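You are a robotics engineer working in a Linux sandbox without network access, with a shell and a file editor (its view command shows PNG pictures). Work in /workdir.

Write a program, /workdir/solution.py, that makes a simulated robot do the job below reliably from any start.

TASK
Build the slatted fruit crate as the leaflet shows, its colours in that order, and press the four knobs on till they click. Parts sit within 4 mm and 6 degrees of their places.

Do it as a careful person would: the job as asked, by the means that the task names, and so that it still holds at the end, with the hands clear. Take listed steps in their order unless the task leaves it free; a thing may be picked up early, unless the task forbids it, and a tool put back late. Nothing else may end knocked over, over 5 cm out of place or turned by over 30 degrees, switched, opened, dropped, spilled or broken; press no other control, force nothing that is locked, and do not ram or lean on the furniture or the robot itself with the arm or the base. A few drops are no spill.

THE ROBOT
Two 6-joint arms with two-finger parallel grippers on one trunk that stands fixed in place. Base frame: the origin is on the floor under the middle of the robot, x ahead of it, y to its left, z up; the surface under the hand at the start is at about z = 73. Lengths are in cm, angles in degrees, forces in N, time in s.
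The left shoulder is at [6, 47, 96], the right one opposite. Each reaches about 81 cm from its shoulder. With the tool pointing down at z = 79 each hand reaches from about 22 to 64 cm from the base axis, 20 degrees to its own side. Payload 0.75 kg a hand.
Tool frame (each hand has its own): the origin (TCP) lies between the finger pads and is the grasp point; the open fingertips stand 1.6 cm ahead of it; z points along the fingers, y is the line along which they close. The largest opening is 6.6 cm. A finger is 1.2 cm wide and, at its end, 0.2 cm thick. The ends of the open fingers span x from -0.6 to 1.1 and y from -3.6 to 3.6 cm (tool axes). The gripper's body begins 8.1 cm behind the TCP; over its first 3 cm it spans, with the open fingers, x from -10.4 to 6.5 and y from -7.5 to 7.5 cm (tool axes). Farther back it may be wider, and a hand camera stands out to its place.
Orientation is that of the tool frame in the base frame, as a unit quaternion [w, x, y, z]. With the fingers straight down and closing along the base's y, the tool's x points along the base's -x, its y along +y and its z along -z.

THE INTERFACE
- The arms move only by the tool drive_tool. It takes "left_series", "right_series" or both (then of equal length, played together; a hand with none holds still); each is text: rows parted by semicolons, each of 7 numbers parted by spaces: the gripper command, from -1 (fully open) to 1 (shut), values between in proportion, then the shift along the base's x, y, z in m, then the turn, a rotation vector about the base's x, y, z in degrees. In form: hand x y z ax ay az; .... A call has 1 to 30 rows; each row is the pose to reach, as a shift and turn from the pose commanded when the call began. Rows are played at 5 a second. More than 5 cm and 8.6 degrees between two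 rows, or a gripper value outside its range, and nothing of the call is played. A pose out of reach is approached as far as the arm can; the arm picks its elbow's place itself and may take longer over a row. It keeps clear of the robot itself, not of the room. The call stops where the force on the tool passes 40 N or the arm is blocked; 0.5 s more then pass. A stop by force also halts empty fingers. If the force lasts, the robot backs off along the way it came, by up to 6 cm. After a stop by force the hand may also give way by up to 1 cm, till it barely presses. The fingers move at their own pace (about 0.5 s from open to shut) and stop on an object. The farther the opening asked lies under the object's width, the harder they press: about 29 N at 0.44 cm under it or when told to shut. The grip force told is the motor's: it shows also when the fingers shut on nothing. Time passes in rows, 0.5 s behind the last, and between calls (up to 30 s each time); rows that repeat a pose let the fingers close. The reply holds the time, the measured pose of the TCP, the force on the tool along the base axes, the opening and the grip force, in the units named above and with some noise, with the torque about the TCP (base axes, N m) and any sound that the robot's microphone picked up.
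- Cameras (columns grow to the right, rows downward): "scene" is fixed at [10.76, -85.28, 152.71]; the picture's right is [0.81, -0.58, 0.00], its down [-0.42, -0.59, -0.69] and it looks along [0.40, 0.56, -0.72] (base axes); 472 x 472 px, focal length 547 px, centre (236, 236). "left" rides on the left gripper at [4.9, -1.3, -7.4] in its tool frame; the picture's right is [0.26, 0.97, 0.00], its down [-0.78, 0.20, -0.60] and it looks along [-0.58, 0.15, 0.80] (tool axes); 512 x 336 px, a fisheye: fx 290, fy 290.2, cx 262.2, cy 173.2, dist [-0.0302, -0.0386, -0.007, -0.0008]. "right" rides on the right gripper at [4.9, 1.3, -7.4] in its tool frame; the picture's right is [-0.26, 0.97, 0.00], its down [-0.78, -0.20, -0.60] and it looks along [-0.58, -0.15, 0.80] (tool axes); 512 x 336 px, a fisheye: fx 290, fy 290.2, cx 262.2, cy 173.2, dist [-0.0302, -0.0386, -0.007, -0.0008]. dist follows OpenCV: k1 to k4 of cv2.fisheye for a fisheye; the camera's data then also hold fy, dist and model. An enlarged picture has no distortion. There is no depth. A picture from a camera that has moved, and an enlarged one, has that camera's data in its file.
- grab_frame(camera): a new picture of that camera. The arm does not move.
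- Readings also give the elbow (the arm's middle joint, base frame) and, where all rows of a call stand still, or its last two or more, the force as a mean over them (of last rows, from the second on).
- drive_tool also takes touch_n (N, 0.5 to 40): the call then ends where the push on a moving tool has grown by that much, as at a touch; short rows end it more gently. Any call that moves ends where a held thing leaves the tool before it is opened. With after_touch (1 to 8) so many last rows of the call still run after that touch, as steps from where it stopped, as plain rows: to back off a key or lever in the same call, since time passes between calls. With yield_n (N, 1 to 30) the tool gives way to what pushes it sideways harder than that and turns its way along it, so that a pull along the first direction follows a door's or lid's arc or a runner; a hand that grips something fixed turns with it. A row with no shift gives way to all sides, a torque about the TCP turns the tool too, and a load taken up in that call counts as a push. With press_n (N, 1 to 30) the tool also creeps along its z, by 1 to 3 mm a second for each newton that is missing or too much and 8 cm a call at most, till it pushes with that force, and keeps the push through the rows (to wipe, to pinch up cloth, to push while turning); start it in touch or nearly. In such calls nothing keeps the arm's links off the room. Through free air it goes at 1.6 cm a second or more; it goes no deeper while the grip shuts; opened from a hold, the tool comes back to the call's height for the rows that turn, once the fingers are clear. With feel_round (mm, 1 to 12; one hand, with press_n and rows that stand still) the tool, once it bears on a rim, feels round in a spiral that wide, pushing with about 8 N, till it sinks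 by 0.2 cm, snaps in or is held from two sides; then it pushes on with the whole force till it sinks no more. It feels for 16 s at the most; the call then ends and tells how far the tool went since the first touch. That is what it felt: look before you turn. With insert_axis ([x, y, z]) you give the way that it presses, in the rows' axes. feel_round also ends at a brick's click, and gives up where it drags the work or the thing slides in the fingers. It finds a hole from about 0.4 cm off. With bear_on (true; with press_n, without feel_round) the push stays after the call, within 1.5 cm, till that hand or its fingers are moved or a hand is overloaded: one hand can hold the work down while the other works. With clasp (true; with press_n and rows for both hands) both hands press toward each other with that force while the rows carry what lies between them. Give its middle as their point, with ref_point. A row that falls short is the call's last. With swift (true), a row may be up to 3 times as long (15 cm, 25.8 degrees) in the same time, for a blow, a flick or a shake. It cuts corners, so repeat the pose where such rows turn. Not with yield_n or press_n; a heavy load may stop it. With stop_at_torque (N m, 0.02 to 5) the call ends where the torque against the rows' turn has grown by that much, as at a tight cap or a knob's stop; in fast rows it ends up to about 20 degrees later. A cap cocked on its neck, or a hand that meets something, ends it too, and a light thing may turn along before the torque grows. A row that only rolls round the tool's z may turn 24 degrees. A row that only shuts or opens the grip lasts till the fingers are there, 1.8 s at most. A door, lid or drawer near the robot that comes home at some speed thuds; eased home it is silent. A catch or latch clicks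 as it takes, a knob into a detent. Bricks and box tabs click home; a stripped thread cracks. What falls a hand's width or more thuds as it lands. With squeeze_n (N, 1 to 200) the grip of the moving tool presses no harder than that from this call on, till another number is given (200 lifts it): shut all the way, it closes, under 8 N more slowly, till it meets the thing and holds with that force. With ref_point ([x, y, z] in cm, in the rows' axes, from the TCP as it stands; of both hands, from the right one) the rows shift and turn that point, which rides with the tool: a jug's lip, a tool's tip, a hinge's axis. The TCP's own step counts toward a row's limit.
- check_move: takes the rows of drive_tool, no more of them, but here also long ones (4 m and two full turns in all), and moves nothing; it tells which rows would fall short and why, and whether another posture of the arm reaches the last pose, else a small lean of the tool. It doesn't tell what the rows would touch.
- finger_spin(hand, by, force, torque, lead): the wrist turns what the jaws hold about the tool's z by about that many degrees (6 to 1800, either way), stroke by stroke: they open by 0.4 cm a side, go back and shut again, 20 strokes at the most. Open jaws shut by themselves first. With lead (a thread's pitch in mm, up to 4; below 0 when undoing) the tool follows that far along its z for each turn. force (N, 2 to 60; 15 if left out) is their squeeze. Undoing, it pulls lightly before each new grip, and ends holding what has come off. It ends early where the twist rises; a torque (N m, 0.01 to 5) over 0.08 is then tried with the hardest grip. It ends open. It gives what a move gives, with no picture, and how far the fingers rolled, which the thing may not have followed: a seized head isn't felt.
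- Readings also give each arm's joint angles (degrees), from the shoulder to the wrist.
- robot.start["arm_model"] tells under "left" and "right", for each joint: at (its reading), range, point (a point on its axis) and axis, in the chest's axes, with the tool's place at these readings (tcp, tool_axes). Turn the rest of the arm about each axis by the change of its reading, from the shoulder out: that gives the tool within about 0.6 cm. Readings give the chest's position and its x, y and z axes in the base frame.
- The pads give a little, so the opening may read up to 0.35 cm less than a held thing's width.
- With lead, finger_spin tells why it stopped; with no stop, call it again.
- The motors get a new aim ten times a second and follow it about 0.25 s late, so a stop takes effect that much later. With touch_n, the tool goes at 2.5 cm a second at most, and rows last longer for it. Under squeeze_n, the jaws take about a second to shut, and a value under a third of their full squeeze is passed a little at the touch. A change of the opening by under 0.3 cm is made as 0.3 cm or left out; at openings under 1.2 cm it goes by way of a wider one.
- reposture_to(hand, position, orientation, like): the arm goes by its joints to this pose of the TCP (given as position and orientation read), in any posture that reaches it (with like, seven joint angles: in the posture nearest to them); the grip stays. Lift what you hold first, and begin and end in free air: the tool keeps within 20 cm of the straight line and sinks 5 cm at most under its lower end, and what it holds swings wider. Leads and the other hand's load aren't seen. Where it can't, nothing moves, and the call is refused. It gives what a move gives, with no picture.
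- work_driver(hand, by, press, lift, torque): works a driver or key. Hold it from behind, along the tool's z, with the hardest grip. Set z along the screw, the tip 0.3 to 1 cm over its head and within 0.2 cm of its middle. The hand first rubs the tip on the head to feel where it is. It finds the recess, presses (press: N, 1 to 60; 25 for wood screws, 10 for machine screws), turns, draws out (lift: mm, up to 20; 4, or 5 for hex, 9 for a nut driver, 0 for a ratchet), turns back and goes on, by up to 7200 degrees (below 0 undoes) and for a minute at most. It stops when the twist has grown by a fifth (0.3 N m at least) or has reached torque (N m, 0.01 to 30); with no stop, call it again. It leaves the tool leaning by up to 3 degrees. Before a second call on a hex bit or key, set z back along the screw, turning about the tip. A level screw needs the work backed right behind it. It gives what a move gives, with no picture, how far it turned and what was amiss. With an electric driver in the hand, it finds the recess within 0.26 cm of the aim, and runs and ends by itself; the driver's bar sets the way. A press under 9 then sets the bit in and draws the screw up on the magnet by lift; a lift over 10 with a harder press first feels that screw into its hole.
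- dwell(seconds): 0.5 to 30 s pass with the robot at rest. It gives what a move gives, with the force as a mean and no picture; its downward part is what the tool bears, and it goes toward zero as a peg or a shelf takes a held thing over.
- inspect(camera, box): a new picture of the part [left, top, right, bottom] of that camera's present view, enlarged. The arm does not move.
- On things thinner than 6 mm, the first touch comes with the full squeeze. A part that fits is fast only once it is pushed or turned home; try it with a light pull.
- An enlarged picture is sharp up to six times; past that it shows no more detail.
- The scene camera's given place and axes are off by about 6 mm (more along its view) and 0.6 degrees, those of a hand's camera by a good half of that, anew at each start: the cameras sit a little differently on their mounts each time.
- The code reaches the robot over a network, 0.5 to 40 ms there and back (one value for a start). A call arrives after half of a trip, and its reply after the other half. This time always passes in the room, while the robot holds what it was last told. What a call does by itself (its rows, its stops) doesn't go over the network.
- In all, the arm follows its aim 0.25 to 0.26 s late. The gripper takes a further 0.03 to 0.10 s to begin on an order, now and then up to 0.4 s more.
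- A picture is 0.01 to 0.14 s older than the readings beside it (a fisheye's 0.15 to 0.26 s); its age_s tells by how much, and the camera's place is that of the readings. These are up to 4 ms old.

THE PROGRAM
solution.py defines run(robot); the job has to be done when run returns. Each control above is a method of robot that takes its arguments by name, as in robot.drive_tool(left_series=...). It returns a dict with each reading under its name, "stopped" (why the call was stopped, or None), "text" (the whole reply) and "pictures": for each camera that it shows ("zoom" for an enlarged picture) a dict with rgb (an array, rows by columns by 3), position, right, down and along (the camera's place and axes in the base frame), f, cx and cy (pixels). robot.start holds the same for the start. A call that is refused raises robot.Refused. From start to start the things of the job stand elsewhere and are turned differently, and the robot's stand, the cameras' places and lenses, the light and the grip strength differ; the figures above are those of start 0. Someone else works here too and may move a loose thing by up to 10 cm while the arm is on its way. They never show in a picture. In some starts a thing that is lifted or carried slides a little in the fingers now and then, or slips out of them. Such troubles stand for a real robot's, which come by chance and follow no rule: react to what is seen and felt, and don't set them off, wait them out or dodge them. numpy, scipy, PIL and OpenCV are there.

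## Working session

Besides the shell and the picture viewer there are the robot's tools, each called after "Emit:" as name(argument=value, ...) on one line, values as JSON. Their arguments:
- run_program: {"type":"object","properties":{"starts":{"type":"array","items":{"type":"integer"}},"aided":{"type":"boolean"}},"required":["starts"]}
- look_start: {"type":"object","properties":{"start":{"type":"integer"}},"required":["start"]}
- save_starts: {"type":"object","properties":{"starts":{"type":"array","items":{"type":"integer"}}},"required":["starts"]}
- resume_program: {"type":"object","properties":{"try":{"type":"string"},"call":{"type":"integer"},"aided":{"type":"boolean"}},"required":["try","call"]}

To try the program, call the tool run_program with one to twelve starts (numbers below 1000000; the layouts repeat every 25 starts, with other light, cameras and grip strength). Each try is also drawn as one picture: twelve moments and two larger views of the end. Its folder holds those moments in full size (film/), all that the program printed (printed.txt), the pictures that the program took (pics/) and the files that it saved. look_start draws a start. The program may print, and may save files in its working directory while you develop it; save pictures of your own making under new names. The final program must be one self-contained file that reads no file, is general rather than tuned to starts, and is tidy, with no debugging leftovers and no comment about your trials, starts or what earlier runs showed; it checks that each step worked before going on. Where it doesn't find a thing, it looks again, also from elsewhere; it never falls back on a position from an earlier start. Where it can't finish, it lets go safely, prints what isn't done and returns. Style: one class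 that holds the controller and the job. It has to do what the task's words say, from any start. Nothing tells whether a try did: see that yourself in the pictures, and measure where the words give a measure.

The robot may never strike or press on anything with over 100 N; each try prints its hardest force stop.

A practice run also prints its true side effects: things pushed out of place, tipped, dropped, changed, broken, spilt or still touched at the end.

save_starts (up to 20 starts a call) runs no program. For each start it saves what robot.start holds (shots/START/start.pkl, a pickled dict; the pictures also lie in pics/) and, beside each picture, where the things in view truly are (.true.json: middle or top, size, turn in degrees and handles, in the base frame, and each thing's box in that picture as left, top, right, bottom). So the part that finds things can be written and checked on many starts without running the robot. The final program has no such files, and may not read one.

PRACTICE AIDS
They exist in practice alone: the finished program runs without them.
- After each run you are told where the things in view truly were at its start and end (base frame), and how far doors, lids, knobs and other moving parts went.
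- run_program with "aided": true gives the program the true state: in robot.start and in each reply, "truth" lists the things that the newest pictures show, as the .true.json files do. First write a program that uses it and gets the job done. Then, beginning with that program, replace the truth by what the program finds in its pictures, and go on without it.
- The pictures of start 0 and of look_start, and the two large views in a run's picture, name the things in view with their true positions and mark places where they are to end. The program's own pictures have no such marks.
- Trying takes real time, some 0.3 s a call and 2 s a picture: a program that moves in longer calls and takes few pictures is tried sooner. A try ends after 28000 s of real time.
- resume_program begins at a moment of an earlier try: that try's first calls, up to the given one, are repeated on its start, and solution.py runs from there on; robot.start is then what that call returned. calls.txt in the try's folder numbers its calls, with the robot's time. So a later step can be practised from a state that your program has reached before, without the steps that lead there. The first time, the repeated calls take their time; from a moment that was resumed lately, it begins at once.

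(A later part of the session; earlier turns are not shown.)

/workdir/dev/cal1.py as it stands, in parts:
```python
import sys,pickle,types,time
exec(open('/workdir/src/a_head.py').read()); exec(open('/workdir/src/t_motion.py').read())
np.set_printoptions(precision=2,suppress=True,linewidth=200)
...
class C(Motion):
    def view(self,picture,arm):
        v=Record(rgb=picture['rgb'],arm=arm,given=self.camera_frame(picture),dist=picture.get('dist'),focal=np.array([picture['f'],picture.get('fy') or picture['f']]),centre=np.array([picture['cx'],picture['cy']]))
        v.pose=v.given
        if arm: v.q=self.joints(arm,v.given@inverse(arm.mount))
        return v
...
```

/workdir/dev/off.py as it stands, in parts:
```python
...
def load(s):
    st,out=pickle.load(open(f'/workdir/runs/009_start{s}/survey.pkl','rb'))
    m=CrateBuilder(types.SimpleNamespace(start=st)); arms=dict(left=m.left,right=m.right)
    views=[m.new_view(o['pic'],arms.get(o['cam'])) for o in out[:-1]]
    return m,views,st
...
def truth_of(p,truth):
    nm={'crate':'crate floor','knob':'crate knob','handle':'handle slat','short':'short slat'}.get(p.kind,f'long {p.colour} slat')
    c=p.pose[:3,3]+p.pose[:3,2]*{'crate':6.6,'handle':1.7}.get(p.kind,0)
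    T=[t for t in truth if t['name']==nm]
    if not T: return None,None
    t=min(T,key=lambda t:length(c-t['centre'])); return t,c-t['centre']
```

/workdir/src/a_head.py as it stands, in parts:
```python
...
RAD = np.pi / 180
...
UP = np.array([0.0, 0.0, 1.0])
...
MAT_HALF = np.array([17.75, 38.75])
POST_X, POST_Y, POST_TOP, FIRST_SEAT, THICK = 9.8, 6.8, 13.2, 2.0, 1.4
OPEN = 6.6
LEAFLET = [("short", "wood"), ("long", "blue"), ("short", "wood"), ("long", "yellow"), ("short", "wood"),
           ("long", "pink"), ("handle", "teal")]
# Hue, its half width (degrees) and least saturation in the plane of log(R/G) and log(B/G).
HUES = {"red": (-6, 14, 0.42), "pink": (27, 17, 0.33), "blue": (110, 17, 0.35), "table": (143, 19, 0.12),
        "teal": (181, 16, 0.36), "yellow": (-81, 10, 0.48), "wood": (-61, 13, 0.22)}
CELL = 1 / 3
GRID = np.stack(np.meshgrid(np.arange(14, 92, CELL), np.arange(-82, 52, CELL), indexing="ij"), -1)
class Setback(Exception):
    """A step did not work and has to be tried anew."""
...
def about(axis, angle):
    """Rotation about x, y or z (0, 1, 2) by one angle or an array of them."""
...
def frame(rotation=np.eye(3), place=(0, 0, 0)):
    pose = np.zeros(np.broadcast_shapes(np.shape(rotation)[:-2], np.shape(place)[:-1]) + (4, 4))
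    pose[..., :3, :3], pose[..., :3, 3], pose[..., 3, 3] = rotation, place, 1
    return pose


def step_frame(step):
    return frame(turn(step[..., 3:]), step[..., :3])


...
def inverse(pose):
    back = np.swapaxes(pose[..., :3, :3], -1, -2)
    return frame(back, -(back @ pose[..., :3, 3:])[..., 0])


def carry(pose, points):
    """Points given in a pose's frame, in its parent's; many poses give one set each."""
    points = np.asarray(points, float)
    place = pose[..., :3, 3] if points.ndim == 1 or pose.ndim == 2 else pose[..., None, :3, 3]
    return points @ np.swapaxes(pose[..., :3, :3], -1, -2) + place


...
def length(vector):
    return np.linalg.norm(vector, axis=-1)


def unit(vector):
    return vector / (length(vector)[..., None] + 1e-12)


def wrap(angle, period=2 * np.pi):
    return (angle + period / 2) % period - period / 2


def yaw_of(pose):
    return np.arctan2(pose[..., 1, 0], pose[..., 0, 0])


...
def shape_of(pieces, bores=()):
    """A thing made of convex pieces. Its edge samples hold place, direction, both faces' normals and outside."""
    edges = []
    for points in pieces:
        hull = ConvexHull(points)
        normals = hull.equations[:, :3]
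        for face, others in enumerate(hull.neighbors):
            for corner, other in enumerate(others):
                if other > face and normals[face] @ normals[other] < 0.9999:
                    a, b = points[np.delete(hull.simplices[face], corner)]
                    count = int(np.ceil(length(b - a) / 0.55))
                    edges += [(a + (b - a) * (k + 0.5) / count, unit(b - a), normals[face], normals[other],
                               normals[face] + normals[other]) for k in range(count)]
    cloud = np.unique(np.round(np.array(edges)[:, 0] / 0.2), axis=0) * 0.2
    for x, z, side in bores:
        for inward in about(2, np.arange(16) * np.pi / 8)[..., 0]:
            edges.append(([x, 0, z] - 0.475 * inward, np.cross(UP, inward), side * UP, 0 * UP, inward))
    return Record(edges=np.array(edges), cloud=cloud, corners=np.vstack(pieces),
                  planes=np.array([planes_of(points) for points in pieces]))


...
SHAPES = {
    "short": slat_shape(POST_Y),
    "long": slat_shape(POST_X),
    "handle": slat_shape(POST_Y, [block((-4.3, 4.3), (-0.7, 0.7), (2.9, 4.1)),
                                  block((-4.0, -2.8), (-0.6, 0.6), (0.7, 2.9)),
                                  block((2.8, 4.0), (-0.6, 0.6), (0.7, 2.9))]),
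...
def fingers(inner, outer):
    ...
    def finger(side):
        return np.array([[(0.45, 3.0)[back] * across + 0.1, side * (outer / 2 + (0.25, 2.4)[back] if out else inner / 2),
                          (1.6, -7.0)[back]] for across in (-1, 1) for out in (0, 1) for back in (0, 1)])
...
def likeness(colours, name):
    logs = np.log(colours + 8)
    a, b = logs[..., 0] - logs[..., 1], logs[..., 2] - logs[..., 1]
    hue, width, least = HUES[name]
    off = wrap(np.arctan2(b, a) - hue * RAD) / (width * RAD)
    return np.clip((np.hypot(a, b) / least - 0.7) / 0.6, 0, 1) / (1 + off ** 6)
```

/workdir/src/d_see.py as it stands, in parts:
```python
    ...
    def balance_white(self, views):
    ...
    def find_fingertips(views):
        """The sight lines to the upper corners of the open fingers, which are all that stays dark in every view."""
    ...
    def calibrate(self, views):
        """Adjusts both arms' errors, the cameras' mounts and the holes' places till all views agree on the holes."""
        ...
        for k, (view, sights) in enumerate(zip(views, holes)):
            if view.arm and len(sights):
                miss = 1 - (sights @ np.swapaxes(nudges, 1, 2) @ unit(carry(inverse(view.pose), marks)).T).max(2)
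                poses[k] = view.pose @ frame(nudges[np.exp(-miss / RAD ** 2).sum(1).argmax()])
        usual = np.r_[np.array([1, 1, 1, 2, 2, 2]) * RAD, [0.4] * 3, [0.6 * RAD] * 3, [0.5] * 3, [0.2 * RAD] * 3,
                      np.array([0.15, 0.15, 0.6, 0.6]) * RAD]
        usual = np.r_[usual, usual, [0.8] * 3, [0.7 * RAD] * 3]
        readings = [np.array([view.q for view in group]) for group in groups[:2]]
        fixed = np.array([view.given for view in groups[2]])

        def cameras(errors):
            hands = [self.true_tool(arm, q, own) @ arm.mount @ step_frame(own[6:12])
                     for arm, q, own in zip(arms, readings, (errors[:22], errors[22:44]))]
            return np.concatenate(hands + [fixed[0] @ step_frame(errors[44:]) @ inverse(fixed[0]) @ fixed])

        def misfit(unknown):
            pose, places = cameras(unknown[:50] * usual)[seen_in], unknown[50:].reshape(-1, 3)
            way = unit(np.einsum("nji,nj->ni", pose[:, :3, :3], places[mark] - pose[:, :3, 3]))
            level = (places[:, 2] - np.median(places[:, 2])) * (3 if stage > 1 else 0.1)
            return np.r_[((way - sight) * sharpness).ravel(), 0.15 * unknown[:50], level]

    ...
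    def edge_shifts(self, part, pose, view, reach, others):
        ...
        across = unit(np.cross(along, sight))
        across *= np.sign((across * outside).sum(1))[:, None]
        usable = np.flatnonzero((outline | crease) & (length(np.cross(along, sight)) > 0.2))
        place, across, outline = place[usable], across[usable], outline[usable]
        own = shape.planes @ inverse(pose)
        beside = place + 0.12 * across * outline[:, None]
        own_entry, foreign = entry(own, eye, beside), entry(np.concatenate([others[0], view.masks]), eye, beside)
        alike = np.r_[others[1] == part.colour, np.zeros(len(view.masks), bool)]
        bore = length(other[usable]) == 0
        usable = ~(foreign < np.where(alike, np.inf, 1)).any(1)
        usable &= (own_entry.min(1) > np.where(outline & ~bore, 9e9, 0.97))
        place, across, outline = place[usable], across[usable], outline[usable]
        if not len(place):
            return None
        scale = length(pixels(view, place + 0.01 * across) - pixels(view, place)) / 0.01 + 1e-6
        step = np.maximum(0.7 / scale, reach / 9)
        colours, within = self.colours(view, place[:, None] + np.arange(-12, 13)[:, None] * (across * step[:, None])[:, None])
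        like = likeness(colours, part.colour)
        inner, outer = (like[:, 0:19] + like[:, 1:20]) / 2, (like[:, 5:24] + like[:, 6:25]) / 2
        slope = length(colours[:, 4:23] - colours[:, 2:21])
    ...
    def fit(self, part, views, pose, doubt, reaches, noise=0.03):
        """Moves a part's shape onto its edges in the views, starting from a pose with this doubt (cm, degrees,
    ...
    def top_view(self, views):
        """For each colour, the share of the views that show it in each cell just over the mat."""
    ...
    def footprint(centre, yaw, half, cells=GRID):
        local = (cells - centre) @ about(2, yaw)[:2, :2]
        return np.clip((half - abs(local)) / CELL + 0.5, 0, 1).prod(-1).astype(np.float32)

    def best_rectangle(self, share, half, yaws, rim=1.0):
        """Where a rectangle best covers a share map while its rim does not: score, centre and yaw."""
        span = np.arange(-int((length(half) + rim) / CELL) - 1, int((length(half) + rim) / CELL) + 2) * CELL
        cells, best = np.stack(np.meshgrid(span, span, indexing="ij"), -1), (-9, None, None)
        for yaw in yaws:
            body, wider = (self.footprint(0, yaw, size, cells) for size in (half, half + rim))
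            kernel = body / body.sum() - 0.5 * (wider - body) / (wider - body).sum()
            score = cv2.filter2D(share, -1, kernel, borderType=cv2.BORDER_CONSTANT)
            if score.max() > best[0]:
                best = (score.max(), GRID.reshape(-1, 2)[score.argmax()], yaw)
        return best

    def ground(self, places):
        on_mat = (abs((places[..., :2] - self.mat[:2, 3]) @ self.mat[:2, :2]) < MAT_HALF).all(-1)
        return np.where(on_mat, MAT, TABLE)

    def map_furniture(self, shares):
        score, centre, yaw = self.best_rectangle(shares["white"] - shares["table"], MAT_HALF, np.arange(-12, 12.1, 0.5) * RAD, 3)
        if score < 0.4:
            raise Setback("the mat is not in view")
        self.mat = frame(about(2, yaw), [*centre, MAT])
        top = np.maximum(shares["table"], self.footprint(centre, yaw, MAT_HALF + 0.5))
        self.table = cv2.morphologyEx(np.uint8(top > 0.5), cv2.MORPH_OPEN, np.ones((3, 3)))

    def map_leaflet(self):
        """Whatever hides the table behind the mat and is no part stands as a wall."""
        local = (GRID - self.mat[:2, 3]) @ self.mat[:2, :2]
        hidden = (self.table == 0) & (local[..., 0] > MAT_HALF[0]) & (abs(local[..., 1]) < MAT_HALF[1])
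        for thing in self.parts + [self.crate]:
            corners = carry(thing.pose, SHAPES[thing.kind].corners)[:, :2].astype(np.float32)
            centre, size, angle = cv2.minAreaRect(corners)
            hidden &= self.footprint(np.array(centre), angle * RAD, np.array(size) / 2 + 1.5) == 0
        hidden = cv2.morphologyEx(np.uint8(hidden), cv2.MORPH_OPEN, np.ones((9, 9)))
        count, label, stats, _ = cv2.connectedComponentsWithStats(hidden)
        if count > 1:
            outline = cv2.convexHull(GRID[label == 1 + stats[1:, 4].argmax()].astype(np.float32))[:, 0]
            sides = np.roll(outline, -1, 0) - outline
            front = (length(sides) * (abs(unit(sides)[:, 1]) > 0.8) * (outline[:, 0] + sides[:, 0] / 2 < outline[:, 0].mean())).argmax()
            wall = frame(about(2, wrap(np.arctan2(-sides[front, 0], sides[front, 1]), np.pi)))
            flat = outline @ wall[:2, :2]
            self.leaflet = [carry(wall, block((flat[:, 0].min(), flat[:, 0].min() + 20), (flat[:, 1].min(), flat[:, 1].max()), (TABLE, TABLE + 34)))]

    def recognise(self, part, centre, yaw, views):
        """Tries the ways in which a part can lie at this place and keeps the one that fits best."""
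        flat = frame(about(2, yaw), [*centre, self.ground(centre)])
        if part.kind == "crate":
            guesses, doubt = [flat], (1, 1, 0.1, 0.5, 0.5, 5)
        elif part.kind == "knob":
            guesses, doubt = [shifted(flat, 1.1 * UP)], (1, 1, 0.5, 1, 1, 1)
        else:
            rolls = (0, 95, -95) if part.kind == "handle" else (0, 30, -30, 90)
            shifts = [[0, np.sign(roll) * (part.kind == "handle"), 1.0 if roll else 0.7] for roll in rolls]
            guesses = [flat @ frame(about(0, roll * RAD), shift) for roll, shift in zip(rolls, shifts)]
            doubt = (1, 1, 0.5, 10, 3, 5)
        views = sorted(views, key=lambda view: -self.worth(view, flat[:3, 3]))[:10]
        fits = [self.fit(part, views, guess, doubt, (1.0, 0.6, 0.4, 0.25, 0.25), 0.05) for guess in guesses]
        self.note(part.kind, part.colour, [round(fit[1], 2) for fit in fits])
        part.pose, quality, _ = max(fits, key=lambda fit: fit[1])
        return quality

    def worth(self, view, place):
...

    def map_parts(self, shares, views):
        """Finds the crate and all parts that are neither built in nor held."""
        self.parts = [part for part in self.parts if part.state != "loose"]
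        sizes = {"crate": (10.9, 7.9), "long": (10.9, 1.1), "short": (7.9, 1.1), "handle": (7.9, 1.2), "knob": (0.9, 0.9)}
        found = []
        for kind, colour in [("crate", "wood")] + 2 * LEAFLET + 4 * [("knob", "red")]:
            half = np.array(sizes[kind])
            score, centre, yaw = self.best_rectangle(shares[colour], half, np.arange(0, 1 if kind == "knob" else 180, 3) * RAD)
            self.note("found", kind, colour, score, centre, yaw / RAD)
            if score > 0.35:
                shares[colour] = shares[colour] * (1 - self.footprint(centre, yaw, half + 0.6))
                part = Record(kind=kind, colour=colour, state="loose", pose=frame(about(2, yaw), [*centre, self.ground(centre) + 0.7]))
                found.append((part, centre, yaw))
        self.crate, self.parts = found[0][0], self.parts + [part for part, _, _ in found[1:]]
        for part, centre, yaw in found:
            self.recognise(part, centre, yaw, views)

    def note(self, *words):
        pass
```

```bash
cd /workdir; python - <<'EOF'
s=open('src/a_head.py').read()
s=s.replace('''"wood": (-61, 13, 0.22)}''','''"wood": (-68, 22, 0.2)}''')
s=s.replace('''    return np.clip((np.hypot(a, b) / least - 0.7) / 0.6, 0, 1) / (1 + off ** 6)
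''','''    like = np.clip((np.hypot(a, b) / least - 0.7) / 0.6, 0, 1) / (1 + off ** 6)
    return like * (1 - likeness(colours, "yellow")) if name == "wood" else like
''')
s=s.replace('"yellow": (-81, 10, 0.48)','"yellow": (-81, 10, 0.58)')
s=s.replace('''    edges = []
    for points in pieces:
        hull''','''    edges, owners = [], []
    for number, points in enumerate(pieces):
        hull''')
s=s.replace('''for k in range(count)]
    cloud''','''for k in range(count)]
                    owners += count * [number]
    cloud''')
s=s.replace('''side * UP, 0 * UP, inward))
    return Record(edges=np.array(edges), cloud=cloud,''','''side * UP, 0 * UP, inward))
            owners.append(0)
    return Record(edges=np.array(edges), owners=np.array(owners), cloud=cloud,''')
s=s.replace('''OPEN = 6.6
''','''OPEN = 6.6
TIP_CORNERS = np.array([[0.97, -3.34, 1.6], [0.97, 3.34, 1.6]])
''')
s=s.replace('''[(0.45, 3.0)[back] * across + 0.1, side''','''[(0.6, 3.0)[back] * across + (0.4, 0.1)[back], side''')
open('src/a_head.py','w').write(s)
s=open('src/d_see.py').read()
s=s.replace('''            return np.r_[((way - sight) * sharpness).ravel(), 0.15 * unknown[:50], level]''','''            corners = [unit(carry(inverse(arm.mount @ step_frame((unknown[:50] * usual)[first:first + 6])), TIP_CORNERS))
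                       for arm, first in zip(arms, (6, 28))]
            return np.r_[((way - sight) * sharpness).ravel(), 0.15 * unknown[:50], level, 60 * (corners - tips).ravel()]''')
s=s.replace('''        fixed = np.array([view.given for view in groups[2]])
''','''        fixed = np.array([view.given for view in groups[2]])
        tips = np.array([self.find_fingertips(group) for group in groups[:2]])
''')
s=s.replace('''        bore = length(other[usable]) == 0
        usable = ~(foreign < np.where(alike, np.inf, 1)).any(1)
        usable &= (own_entry.min(1) > np.where(outline & ~bore, 9e9, 0.97))
''','''        own_entry[np.arange(len(usable)), shape.owners[usable]] = np.inf
        usable = ~(foreign < np.where(alike, np.inf, 1)).any(1) & (own_entry.min(1) > np.where(outline, 9e9, 0.97))
''')
a=s.index('    def best_rectangle'); b=s.index('    def ground')
s=s[:a]+'''    def match(self, share, half, yaws, rim=1.0):
        """For each cell, how well a rectangle there covers a share map while its rim does not, and at which yaw."""
        span = np.arange(-int((length(half) + rim) / CELL) - 1, int((length(half) + rim) / CELL) + 2) * CELL
        cells, scores = np.stack(np.meshgrid(span, span, indexing="ij"), -1), []
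        for yaw in yaws:
            body, wider = (self.footprint(0, yaw, size, cells) for size in (half, half + rim))
            kernel = body / body.sum() - 0.5 * (wider - body) / (wider - body).sum()
            scores.append(cv2.filter2D(share, -1, kernel, borderType=cv2.BORDER_CONSTANT))
        return np.max(scores, 0), yaws[np.argmax(scores, 0)]

    def cover(self, thing, margin, pose=None):
        """The cells under a thing and within the margin round it."""
        pose = thing.pose if pose is None else pose
        flat = carry(pose, SHAPES[thing.kind].corners)[:, :2] @ about(2, yaw_of(pose))[:2, :2]
        centre = about(2, yaw_of(pose))[:2, :2] @ (flat.min(0) + flat.max(0)) / 2
        return self.footprint(centre, yaw_of(pose), np.ptp(flat, axis=0) / 2 + margin) > 0.5

'''+s[b:]
s=s.replace('''        score, centre, yaw = self.best_rectangle(shares["white"] - shares["table"], MAT_HALF, np.arange(-12, 12.1, 0.5) * RAD, 3)
        if score < 0.4:''','''        scores, yaws = self.match(shares["white"] - shares["table"], MAT_HALF, np.arange(-12, 12.1, 0.5) * RAD, 3)
        centre, yaw = GRID.reshape(-1, 2)[scores.argmax()], yaws.flat[scores.argmax()]
        if scores.max() < 0.4:''')
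a=s.index('            corners = carry(thing.pose, SHAPES'); b=s.index('        hidden = cv2.morph')
s=s[:a]+'            hidden &= ~self.cover(thing, 1.5)\n'+s[b:]
s=s.replace('''            rolls = (0, 95, -95) if part.kind == "handle" else (0, 30, -30, 90)
            shifts = [[0, np.sign(roll) * (part.kind == "handle"), 1.0 if roll else 0.7] for roll in rolls]
            guesses = [flat @ frame(about(0, roll * RAD), shift) for roll, shift in zip(rolls, shifts)]
''','''            ways = [(0, 0, 0.7), (30, 0, 0.9), (-30, 0, 0.9), (90, 0, 1.1)] if part.kind != "handle" else [
                (0, 0, 0.7)] + [(side * 97, side * off, 1.2) for side in (-1, 1) for off in (0, 1.7, 3.2)]
            guesses = [flat @ frame(about(0, roll * RAD), [0, off, rise]) for roll, off, rise in ways]
''')
s=s.replace('''        fits = [self.fit(part, views, guess, doubt, (1.0, 0.6, 0.4, 0.25, 0.25), 0.05) for guess in guesses]
        self.note(part.kind, part.colour, [round(fit[1], 2) for fit in fits])
        part.pose, quality, _ = max(fits, key=lambda fit: fit[1])
        return quality
''','''        part.quality = -1
        for guess in guesses:
            pose, quality, _ = self.fit(part, views, guess, doubt, (1.0, 0.6, 0.4, 0.25, 0.25), 0.05)
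            if quality > part.quality + 0.04:
                part.pose, part.quality = pose, quality
''')
a=s.index('    def map_parts'); b=s.index('    def note')
s=s[:a]+'''    def detect(self, kind, colour, count, share, views):
        """The best so many things of a kind on the table; each is added to the known parts as it is found."""
        size = np.ptp(SHAPES[kind].corners, axis=0)[:2]
        scores, yaws = self.match(share, size / 2 - 0.2 * (kind == "knob"), np.arange(0, 1 if kind == "knob" else 180, 3) * RAD)
        scores[~self.reachable_cells()] = 0
        found = []
        for _ in range(count + 7):
            if scores.max() < 0.25 or sum(part.quality > 0.5 for part in found) >= count:
                break
            centre, yaw = GRID.reshape(-1, 2)[scores.argmax()], yaws.flat[scores.argmax()]
            part = Record(kind=kind, colour=colour, state="loose")
            self.recognise(part, centre, yaw, views)
            self.note("seen", kind, colour, scores.max(), part.quality, part.pose[:3, 3])
            scores[length(GRID - centre) < 2] = 0
            if part.quality > 0.5:
                scores[self.cover(part, 0.7)] = 0
            found.append(part)
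        kept = []
        for part in sorted(found, key=lambda part: -part.quality):
            own = self.cover(part, -0.3)
            if part.quality > 0.27 and not any((own & self.cover(other, -0.3)).sum() > 0.3 * own.sum() for other in kept):
                kept.append(part)
        return kept[:count]

    def reachable_cells(self):
        return np.min([length(GRID - arm.shoulder[:2]) for arm in (self.left, self.right)], 0) < 82

    def map_parts(self, shares, views):
        """Finds the crate and all parts that are neither built in nor held."""
        self.parts, self.crate = [part for part in self.parts if part.state != "loose"], None
        crates = self.detect("crate", "wood", 1, shares["wood"], views)
        if not crates:
            raise Setback("the crate floor is not in view")
        self.crate = crates[0]
        needed = 2 * LEAFLET + 4 * [("knob", "red")]
        for kind, colour in dict.fromkeys(needed):
            count = needed.count((kind, colour)) - sum((part.kind, part.colour) == (kind, colour) for part in self.parts)
            if count:
                self.parts += self.detect(kind, colour, count, shares[colour] * ~self.cover(self.crate, 0.3), views)

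'''+s[b:]
open('src/d_see.py','w').write(s)
EOF
cat > dev/per1.py <<'EOF'
exec(open('/workdir/dev/off.py').read())
for s in sys.argv[1:]:
    m,views,st=load(s); t0=time.time(); notes=[]; m.note=lambda *w: notes.append(w); m.calibrate(views); m.balance_white(views); t1=time.time()
    sh=m.top_view(views); m.map_furniture(sh); t2=time.time()
    m.map_parts(sh,views); m.map_leaflet(); t3=time.time()
    print('start',s,'t %.1f %.1f %.1f'%(t1-t0,t2-t1,t3-t2),np.array([n[2:] for n in notes[:2]]).ravel(),m.right.errors[6:9],m.left.errors[6:9],len(m.parts),len(notes)-2)
    D=[truth_of(p,st['truth']) for p in [m.crate]+m.parts]; mean=np.median([d for t,d in D],0)
    for p,(t,d) in zip([m.crate]+m.parts,D):
        tilt=np.degrees(np.arccos(p.pose[2,2])); dy=wrap(yaw_of(p.pose)/RAD-t['yaw'],180); q=round(p.quality,2)
        if p.kind=='knob': print('   knob',p.pose[:3,3],q,end=''); continue
        if t['tilt'] or abs(tilt-t['tilt'])>4 or length(d-mean)>.5 or q<.55 or p.kind=='crate': print('  ',p.kind,p.colour,d-mean,'dyaw %.1f tilt %.0f/%d'%(dy,tilt,t['tilt']),q)
    print(); del m.note; pickle.dump((m.__dict__|{'robot':None},views,st),open(f'/tmp/map{s}.pkl','wb'))
EOF
(python dev/per1.py 0 2 3 5 > /tmp/o1 &  python dev/per1.py 6 8 9 11 > /tmp/o2; wait); cat /tmp/o1 /tmp/o2
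```

```text
start 0 t 83.0 3.5 10.2 [141.     0.24   0.7   60.     0.18   1.28] [0.08 0.29 0.09] [ 0.15 -0.1   0.21] 18 19
   crate wood [-0.01  0.04  0.08] dyaw 0.8 tilt 0/0 0.71
   knob [ 29.46 -39.89  74.99] 0.84   knob [45.33 -9.86 74.9 ] 0.82   knob [30.95 -4.19 74.9 ] 0.81   knob [ 25.65 -11.39  74.14] 0.66
start 2 t 58.0 3.3 11.3 [110.     0.39   1.03  68.     0.33   1.45] [0.57 0.07 0.41] [-0.16  0.02 -0.39] 18 19
   crate wood [0.07 0.05 0.05] dyaw 0.2 tilt 0/0 0.7
   knob [ 29.59 -26.37  74.96] 0.88   knob [ 46.04 -33.8   74.95] 0.83   knob [ 36.23 -24.95  74.96] 0.83   knob [25.27 -2.57 74.91] 0.8
start 3 t 7.8 3.2 11.5 [86.    0.36  0.9  57.    0.22  0.87] [ 0.28 -0.19  0.58] [ 0.4  -0.07  0.65] 18 19
   crate wood [-0.05  0.01  0.07] dyaw -0.3 tilt 0/0 0.71
   short wood [-0.12 -0.23  0.09] dyaw -0.4 tilt 21/21 0.74
   short wood [ 0.07 -0.07  0.04] dyaw -0.6 tilt 28/29 0.69
   handle teal [ 0.   -0.13  0.  ] dyaw -0.3 tilt 1/0 0.54
   handle teal [ 0.01 -0.15  0.04] dyaw -0.3 tilt 1/0 0.54
   knob [ 31.55 -40.72  74.95] 0.8   knob [29.71 -3.76 74.93] 0.76   knob [32.12 -8.64 74.94] 0.74   knob [ 29.03 -24.35  74.97] 0.74
start 5 t 8.3 3.0 9.8 [129.     0.32   0.93  56.     0.2    0.67] [ 0.39  0.19 -0.03] [-0.36 -0.1   0.57] 18 19
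   crate wood [ 0.02 -0.02  0.02] dyaw -0.7 tilt 0/0 0.61
   handle teal [-0.2  -0.22 -0.01] dyaw -1.0 tilt 9/10 0.65
   handle teal [-0.44 -0.03 -0.  ] dyaw -0.8 tilt 98/97 0.54
   knob [ 39.11 -23.8   74.98] 0.89   knob [43.86 -6.34 75.01] 0.87   knob [ 31.08 -10.89  74.31] 0.68   knob [31.96 21.94 74.03] 0.63
start 6 t 82.7 3.6 9.6 [132.     0.36   1.61  71.     0.23   0.42] [ 0.03  0.43 -0.59] [-0.26  0.15  0.38] 18 19
   crate wood [0.   0.06 0.09] dyaw 0.0 tilt 0/0 0.74
   handle teal [ 0.07 -0.07  0.  ] dyaw 0.2 tilt 9/10 0.63
   knob [31.44  2.62 75.  ] 0.83   knob [31.32 -9.99 74.92] 0.82   knob [42.98  2.93 74.97] 0.81   knob [ 22.35 -14.32  74.11] 0.6
start 8 t 53.9 4.2 10.5 [141.     0.37   0.84  68.     0.24   0.79] [ 0.04 -0.04  0.13] [-0.07 -0.3   0.27] 18 19
   crate wood [-0.04  0.19  0.15] dyaw 0.5 tilt 0/0 0.75
   knob [ 43.1  -17.1   74.93] 0.88   knob [ 35.7  -18.13  74.92] 0.87   knob [42.61  3.56 75.  ] 0.86   knob [35.43 15.08 74.99] 0.74
start 9 t 6.5 3.9 11.5 [79.    0.31  0.73 61.    0.31  1.05] [-0.08 -0.21 -0.79] [ 0.1  -0.18  0.75] 18 20
   crate wood [0.   0.   0.04] dyaw -0.7 tilt 0/0 0.67
   short wood [-0.14 -0.55  0.11] dyaw -1.0 tilt 88/90 0.51
   handle teal [ 0.11 -0.36 -0.12] dyaw -0.7 tilt 1/0 0.54
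   knob [ 53.26 -34.18  74.89] 0.84   knob [ 32.48 -12.22  74.93] 0.8   knob [ 39.85 -15.61  74.89] 0.8   knob [30.01 -3.66 74.96] 0.74
start 11 t 7.6 4.2 11.2 [125.     0.54   1.52  58.     0.16   0.99] [-0.04 -0.08 -0.1 ] [ 0.06  0.22 -0.05] 18 19
   crate wood [0.09 0.04 0.1 ] dyaw 0.3 tilt 0/0 0.68
   handle teal [ 0.02 -0.34  0.02] dyaw -0.6 tilt 5/5 0.61
   handle teal [ 0.18 -0.43  0.02] dyaw 0.4 tilt 97/97 0.57
   knob [ 34.51 -19.59  74.85] 0.79   knob [ 31.09 -25.73  74.88] 0.78   knob [ 29.94 -21.27  74.88] 0.74   knob [31.09 -6.14 75.  ] 0.74
```

```bash
cd /workdir; ls; ls src dev runs; cat src/a_head.py
```

```text
dev
pics
runs
shots
solution.py
src
start0
dev:
__pycache__
an1.py
an2.py
an3.py
an4.py
an5.py
cal1.py
cal2.py
cal3.py
cal4.py
col.py
fin.py
lib.py
mont.py
off.py
per1.py
show.py

runs:
002_start1
003_start0
004_start0
005_start1
006_start0
007_start0
008_start5
009_start0
009_start11
009_start2
009_start3
009_start5
009_start6
009_start8
009_start9
010_start5

src:
a_head.py
b_arm.py
d_see.py
t_motion.py
"""Builds the slatted fruit crate.

Both arms and the scene camera are calibrated on the slats' holes, the table is mapped, the crate floor is drawn
within the right arm's upright reach, and that arm threads the slats on the posts and presses the knobs on.
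Whatever lies too far or on its side is first laid ready. Lengths are in cm, angles in radians, poses 4 x 4."""
import itertools
from types import SimpleNamespace as Record

import cv2
import numpy as np
from scipy.optimize import least_squares
from scipy.spatial import ConvexHull
from scipy.spatial.transform import Rotation

RAD = np.pi / 180
DOWN = np.diag([-1.0, 1.0, -1.0])
UP = np.array([0.0, 0.0, 1.0])
TABLE, MAT = 73.0, 73.9
MAT_HALF = np.array([17.75, 38.75])
POST_X, POST_Y, POST_TOP, FIRST_SEAT, THICK = 9.8, 6.8, 13.2, 2.0, 1.4
OPEN = 6.6
TIP_CORNERS = np.array([[0.97, -3.34, 1.6], [0.97, 3.34, 1.6]])
LEAFLET = [("short", "wood"), ("long", "blue"), ("short", "wood"), ("long", "yellow"), ("short", "wood"),
           ("long", "pink"), ("handle", "teal")]
# Hue, its half width (degrees) and least saturation in the plane of log(R/G) and log(B/G).
HUES = {"red": (-6, 14, 0.42), "pink": (27, 17, 0.33), "blue": (110, 17, 0.35), "table": (143, 19, 0.12),
        "teal": (181, 16, 0.36), "yellow": (-81, 10, 0.58), "wood": (-68, 22, 0.2)}
CELL = 1 / 3
GRID = np.stack(np.meshgrid(np.arange(14, 92, CELL), np.arange(-82, 52, CELL), indexing="ij"), -1)


class Setback(Exception):
    """A step did not work and has to be tried anew."""


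def turn(vector):
    vector = np.asarray(vector, float)
    return Rotation.from_rotvec(vector.reshape(-1, 3)).as_matrix().reshape(vector.shape + (3,))


def turn_of(matrix):
    return Rotation.from_matrix(matrix.reshape(-1, 3, 3)).as_rotvec().reshape(matrix.shape[:-1])


def about(axis, angle):
    """Rotation about x, y or z (0, 1, 2) by one angle or an array of them."""
    c, s = np.cos(angle), np.sin(angle)
    i, j = (axis + 1) % 3, (axis + 2) % 3
    matrix = np.zeros(np.shape(angle) + (3, 3))
    matrix[..., axis, axis] = 1
    matrix[..., i, i], matrix[..., i, j], matrix[..., j, i], matrix[..., j, j] = c, -s, s, c
    return matrix


def frame(rotation=np.eye(3), place=(0, 0, 0)):
    pose = np.zeros(np.broadcast_shapes(np.shape(rotation)[:-2], np.shape(place)[:-1]) + (4, 4))
    pose[..., :3, :3], pose[..., :3, 3], pose[..., 3, 3] = rotation, place, 1
    return pose


def step_frame(step):
    return frame(turn(step[..., 3:]), step[..., :3])


def step_of(pose):
    return np.concatenate([pose[..., :3, 3], turn_of(pose[..., :3, :3])], -1)


def inverse(pose):
    back = np.swapaxes(pose[..., :3, :3], -1, -2)
    return frame(back, -(back @ pose[..., :3, 3:])[..., 0])


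def carry(pose, points):
    """Points given in a pose's frame, in its parent's; many poses give one set each."""
    points = np.asarray(points, float)
    place = pose[..., :3, 3] if points.ndim == 1 or pose.ndim == 2 else pose[..., None, :3, 3]
    return points @ np.swapaxes(pose[..., :3, :3], -1, -2) + place


def shifted(pose, shift):
    return frame(pose[..., :3, :3], pose[..., :3, 3] + shift)


def length(vector):
    return np.linalg.norm(vector, axis=-1)


def unit(vector):
    return vector / (length(vector)[..., None] + 1e-12)


def wrap(angle, period=2 * np.pi):
    return (angle + period / 2) % period - period / 2


def yaw_of(pose):
    return np.arctan2(pose[..., 1, 0], pose[..., 0, 0])


def combos(*choices):
    """Every combination of the choices, as one array for each of them."""
    return np.array(list(itertools.product(*choices)), float).T


def block(xs, ys, zs):
    return combos(xs, ys, zs).T


def lathe(profile, x=0.0, y=0.0):
    angle = np.arange(24) * np.pi / 12
    return np.vstack([np.c_[x + r * np.cos(angle), y + r * np.sin(angle), np.full(24, z)] for r, z in profile])


def planes_of(points):
    """Six outward planes round a convex piece: its faces if it has eight corners, else its bounding box."""
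    if len(points) != 8:
        points = block(*zip(points.min(0), points.max(0)))
    planes = []
    for face in ((0, 1, 2), (4, 5, 6), (0, 1, 4), (2, 3, 6), (0, 2, 4), (1, 3, 5)):
        a, b, c = points[list(face)]
        normal = unit(np.cross(b - a, c - a))
        normal *= np.sign(normal @ (a - points.mean(0)))
        planes.append(np.r_[normal, -normal @ a])
    return np.array(planes)


def gap(planes, points):
    """How far each point lies outside each solid at least; below zero inside it."""
    return (np.tensordot(points, planes[..., :3], (-1, -1)) + planes[..., 3]).max(-1)


def entry(planes, eye, points):
    """Where the sight line to each point enters each solid: 0 at the eye, 1 at the point, infinite if never."""
    start = planes[..., :3] @ eye + planes[..., 3]
    slope = np.tensordot(points - eye, planes[..., :3], (-1, -1)) + 1e-9
    cross = -start / slope
    near, far = np.where(slope < 0, cross, -np.inf).max(-1), np.where(slope > 0, cross, np.inf).min(-1)
    return np.where((near < far) & (far > 0), near, np.inf)


def shape_of(pieces, bores=()):
    """A thing made of convex pieces. Its edge samples hold place, direction, both faces' normals and outside."""
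    edges, owners = [], []
    for number, points in enumerate(pieces):
        hull = ConvexHull(points)
        normals = hull.equations[:, :3]
        for face, others in enumerate(hull.neighbors):
            for corner, other in enumerate(others):
                if other > face and normals[face] @ normals[other] < 0.9999:
                    a, b = points[np.delete(hull.simplices[face], corner)]
                    count = int(np.ceil(length(b - a) / 0.55))
                    edges += [(a + (b - a) * (k + 0.5) / count, unit(b - a), normals[face], normals[other],
                               normals[face] + normals[other]) for k in range(count)]
                    owners += count * [number]
    cloud = np.unique(np.round(np.array(edges)[:, 0] / 0.2), axis=0) * 0.2
    for x, z, side in bores:
        for inward in about(2, np.arange(16) * np.pi / 8)[..., 0]:
            edges.append(([x, 0, z] - 0.475 * inward, np.cross(UP, inward), side * UP, 0 * UP, inward))
            owners.append(0)
    return Record(edges=np.array(edges), owners=np.array(owners), cloud=cloud, corners=np.vstack(pieces),
                  planes=np.array([planes_of(points) for points in pieces]))


def slat_shape(post, extras=()):
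    body = block((-post - 1.1, post + 1.1), (-1.1, 1.1), (-THICK / 2, THICK / 2))
    return shape_of([body, *extras], [(end * post, side * THICK / 2, side) for end in (-1, 1) for side in (-1, 1)])


SHAPES = {
    "short": slat_shape(POST_Y),
    "long": slat_shape(POST_X),
    "handle": slat_shape(POST_Y, [block((-4.3, 4.3), (-0.7, 0.7), (2.9, 4.1)),
                                  block((-4.0, -2.8), (-0.6, 0.6), (0.7, 2.9)),
                                  block((2.8, 4.0), (-0.6, 0.6), (0.7, 2.9))]),
    "knob": shape_of([lathe([(0.9, -1.1), (1.15, -0.2), (1.15, 0.3), (0.85, 1.0), (0.5, 1.1)])]),
    "crate": shape_of(
        [block((-10.9, 10.9), (y - 1.1, y + 1.1), (0.6, FIRST_SEAT)) for y in (-POST_Y, POST_Y)]
        + [block((x - 1.8, x + 1.8), (-7.9, 7.9), (0, 0.6)) for x in np.linspace(-9.1, 9.1, 5)]
        + [lathe([(0.4, FIRST_SEAT), (0.4, POST_TOP - 0.5), (0.2, POST_TOP)], x, y)
           for x in (-POST_X, POST_X) for y in (-POST_Y, POST_Y)]),
}


def fingers(inner, outer):
    """The room that the two fingers take up in the tool frame at all openings from inner to outer."""
    def finger(side):
        return np.array([[(0.6, 3.0)[back] * across + (0.4, 0.1)[back], side * (outer / 2 + (0.25, 2.4)[back] if out else inner / 2),
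                          (1.6, -7.0)[back]] for across in (-1, 1) for out in (0, 1) for back in (0, 1)])
    return [finger(-1), finger(1)]


GRIPPER_BODY = [block((-2.2, 2.2), (-7.5, 7.5), (-11.2, -8.0)), block((-3.2, 6.6), (-3.4, 3.4), (-24.0, -7.0)),
                block((-10.6, -3.2), (-2.6, 2.6), (-15.0, -8.1))]


def bent(angle, dist):
    square = angle * angle
    return angle * (1 + square * (dist[0] + square * (dist[1] + square * (dist[2] + square * dist[3]))))


def pixels(view, points):
    local = carry(inverse(view.pose), points)
    side = length(local[..., :2]) + 1e-9
    angle = np.minimum(np.arctan2(side, local[..., 2]), 1.35)
    radius = np.tan(angle) if view.dist is None else bent(angle, view.dist)
    return local[..., :2] * (radius / side)[..., None] * view.focal + view.centre


def rays(view, spots):
    flat = (spots - view.centre) / view.focal
    table = np.linspace(0, 1.35, 400)
    angle = np.arctan(length(flat)) if view.dist is None else np.interp(length(flat), bent(table, view.dist), table)
    return np.concatenate([unit(flat) * np.sin(angle)[..., None], np.cos(angle)[..., None]], -1)


def on_level(pose, ray, height):
    way = ray @ pose[:3, :3].T
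    return pose[:3, 3] + way * ((height - pose[2, 3]) / np.minimum(way[..., 2], -1e-3))[..., None]


def likeness(colours, name):
    logs = np.log(colours + 8)
    a, b = logs[..., 0] - logs[..., 1], logs[..., 2] - logs[..., 1]
    hue, width, least = HUES[name]
    off = wrap(np.arctan2(b, a) - hue * RAD) / (width * RAD)
    like = np.clip((np.hypot(a, b) / least - 0.7) / 0.6, 0, 1) / (1 + off ** 6)
    return like * (1 - likeness(colours, "yellow")) if name == "wood" else like
```

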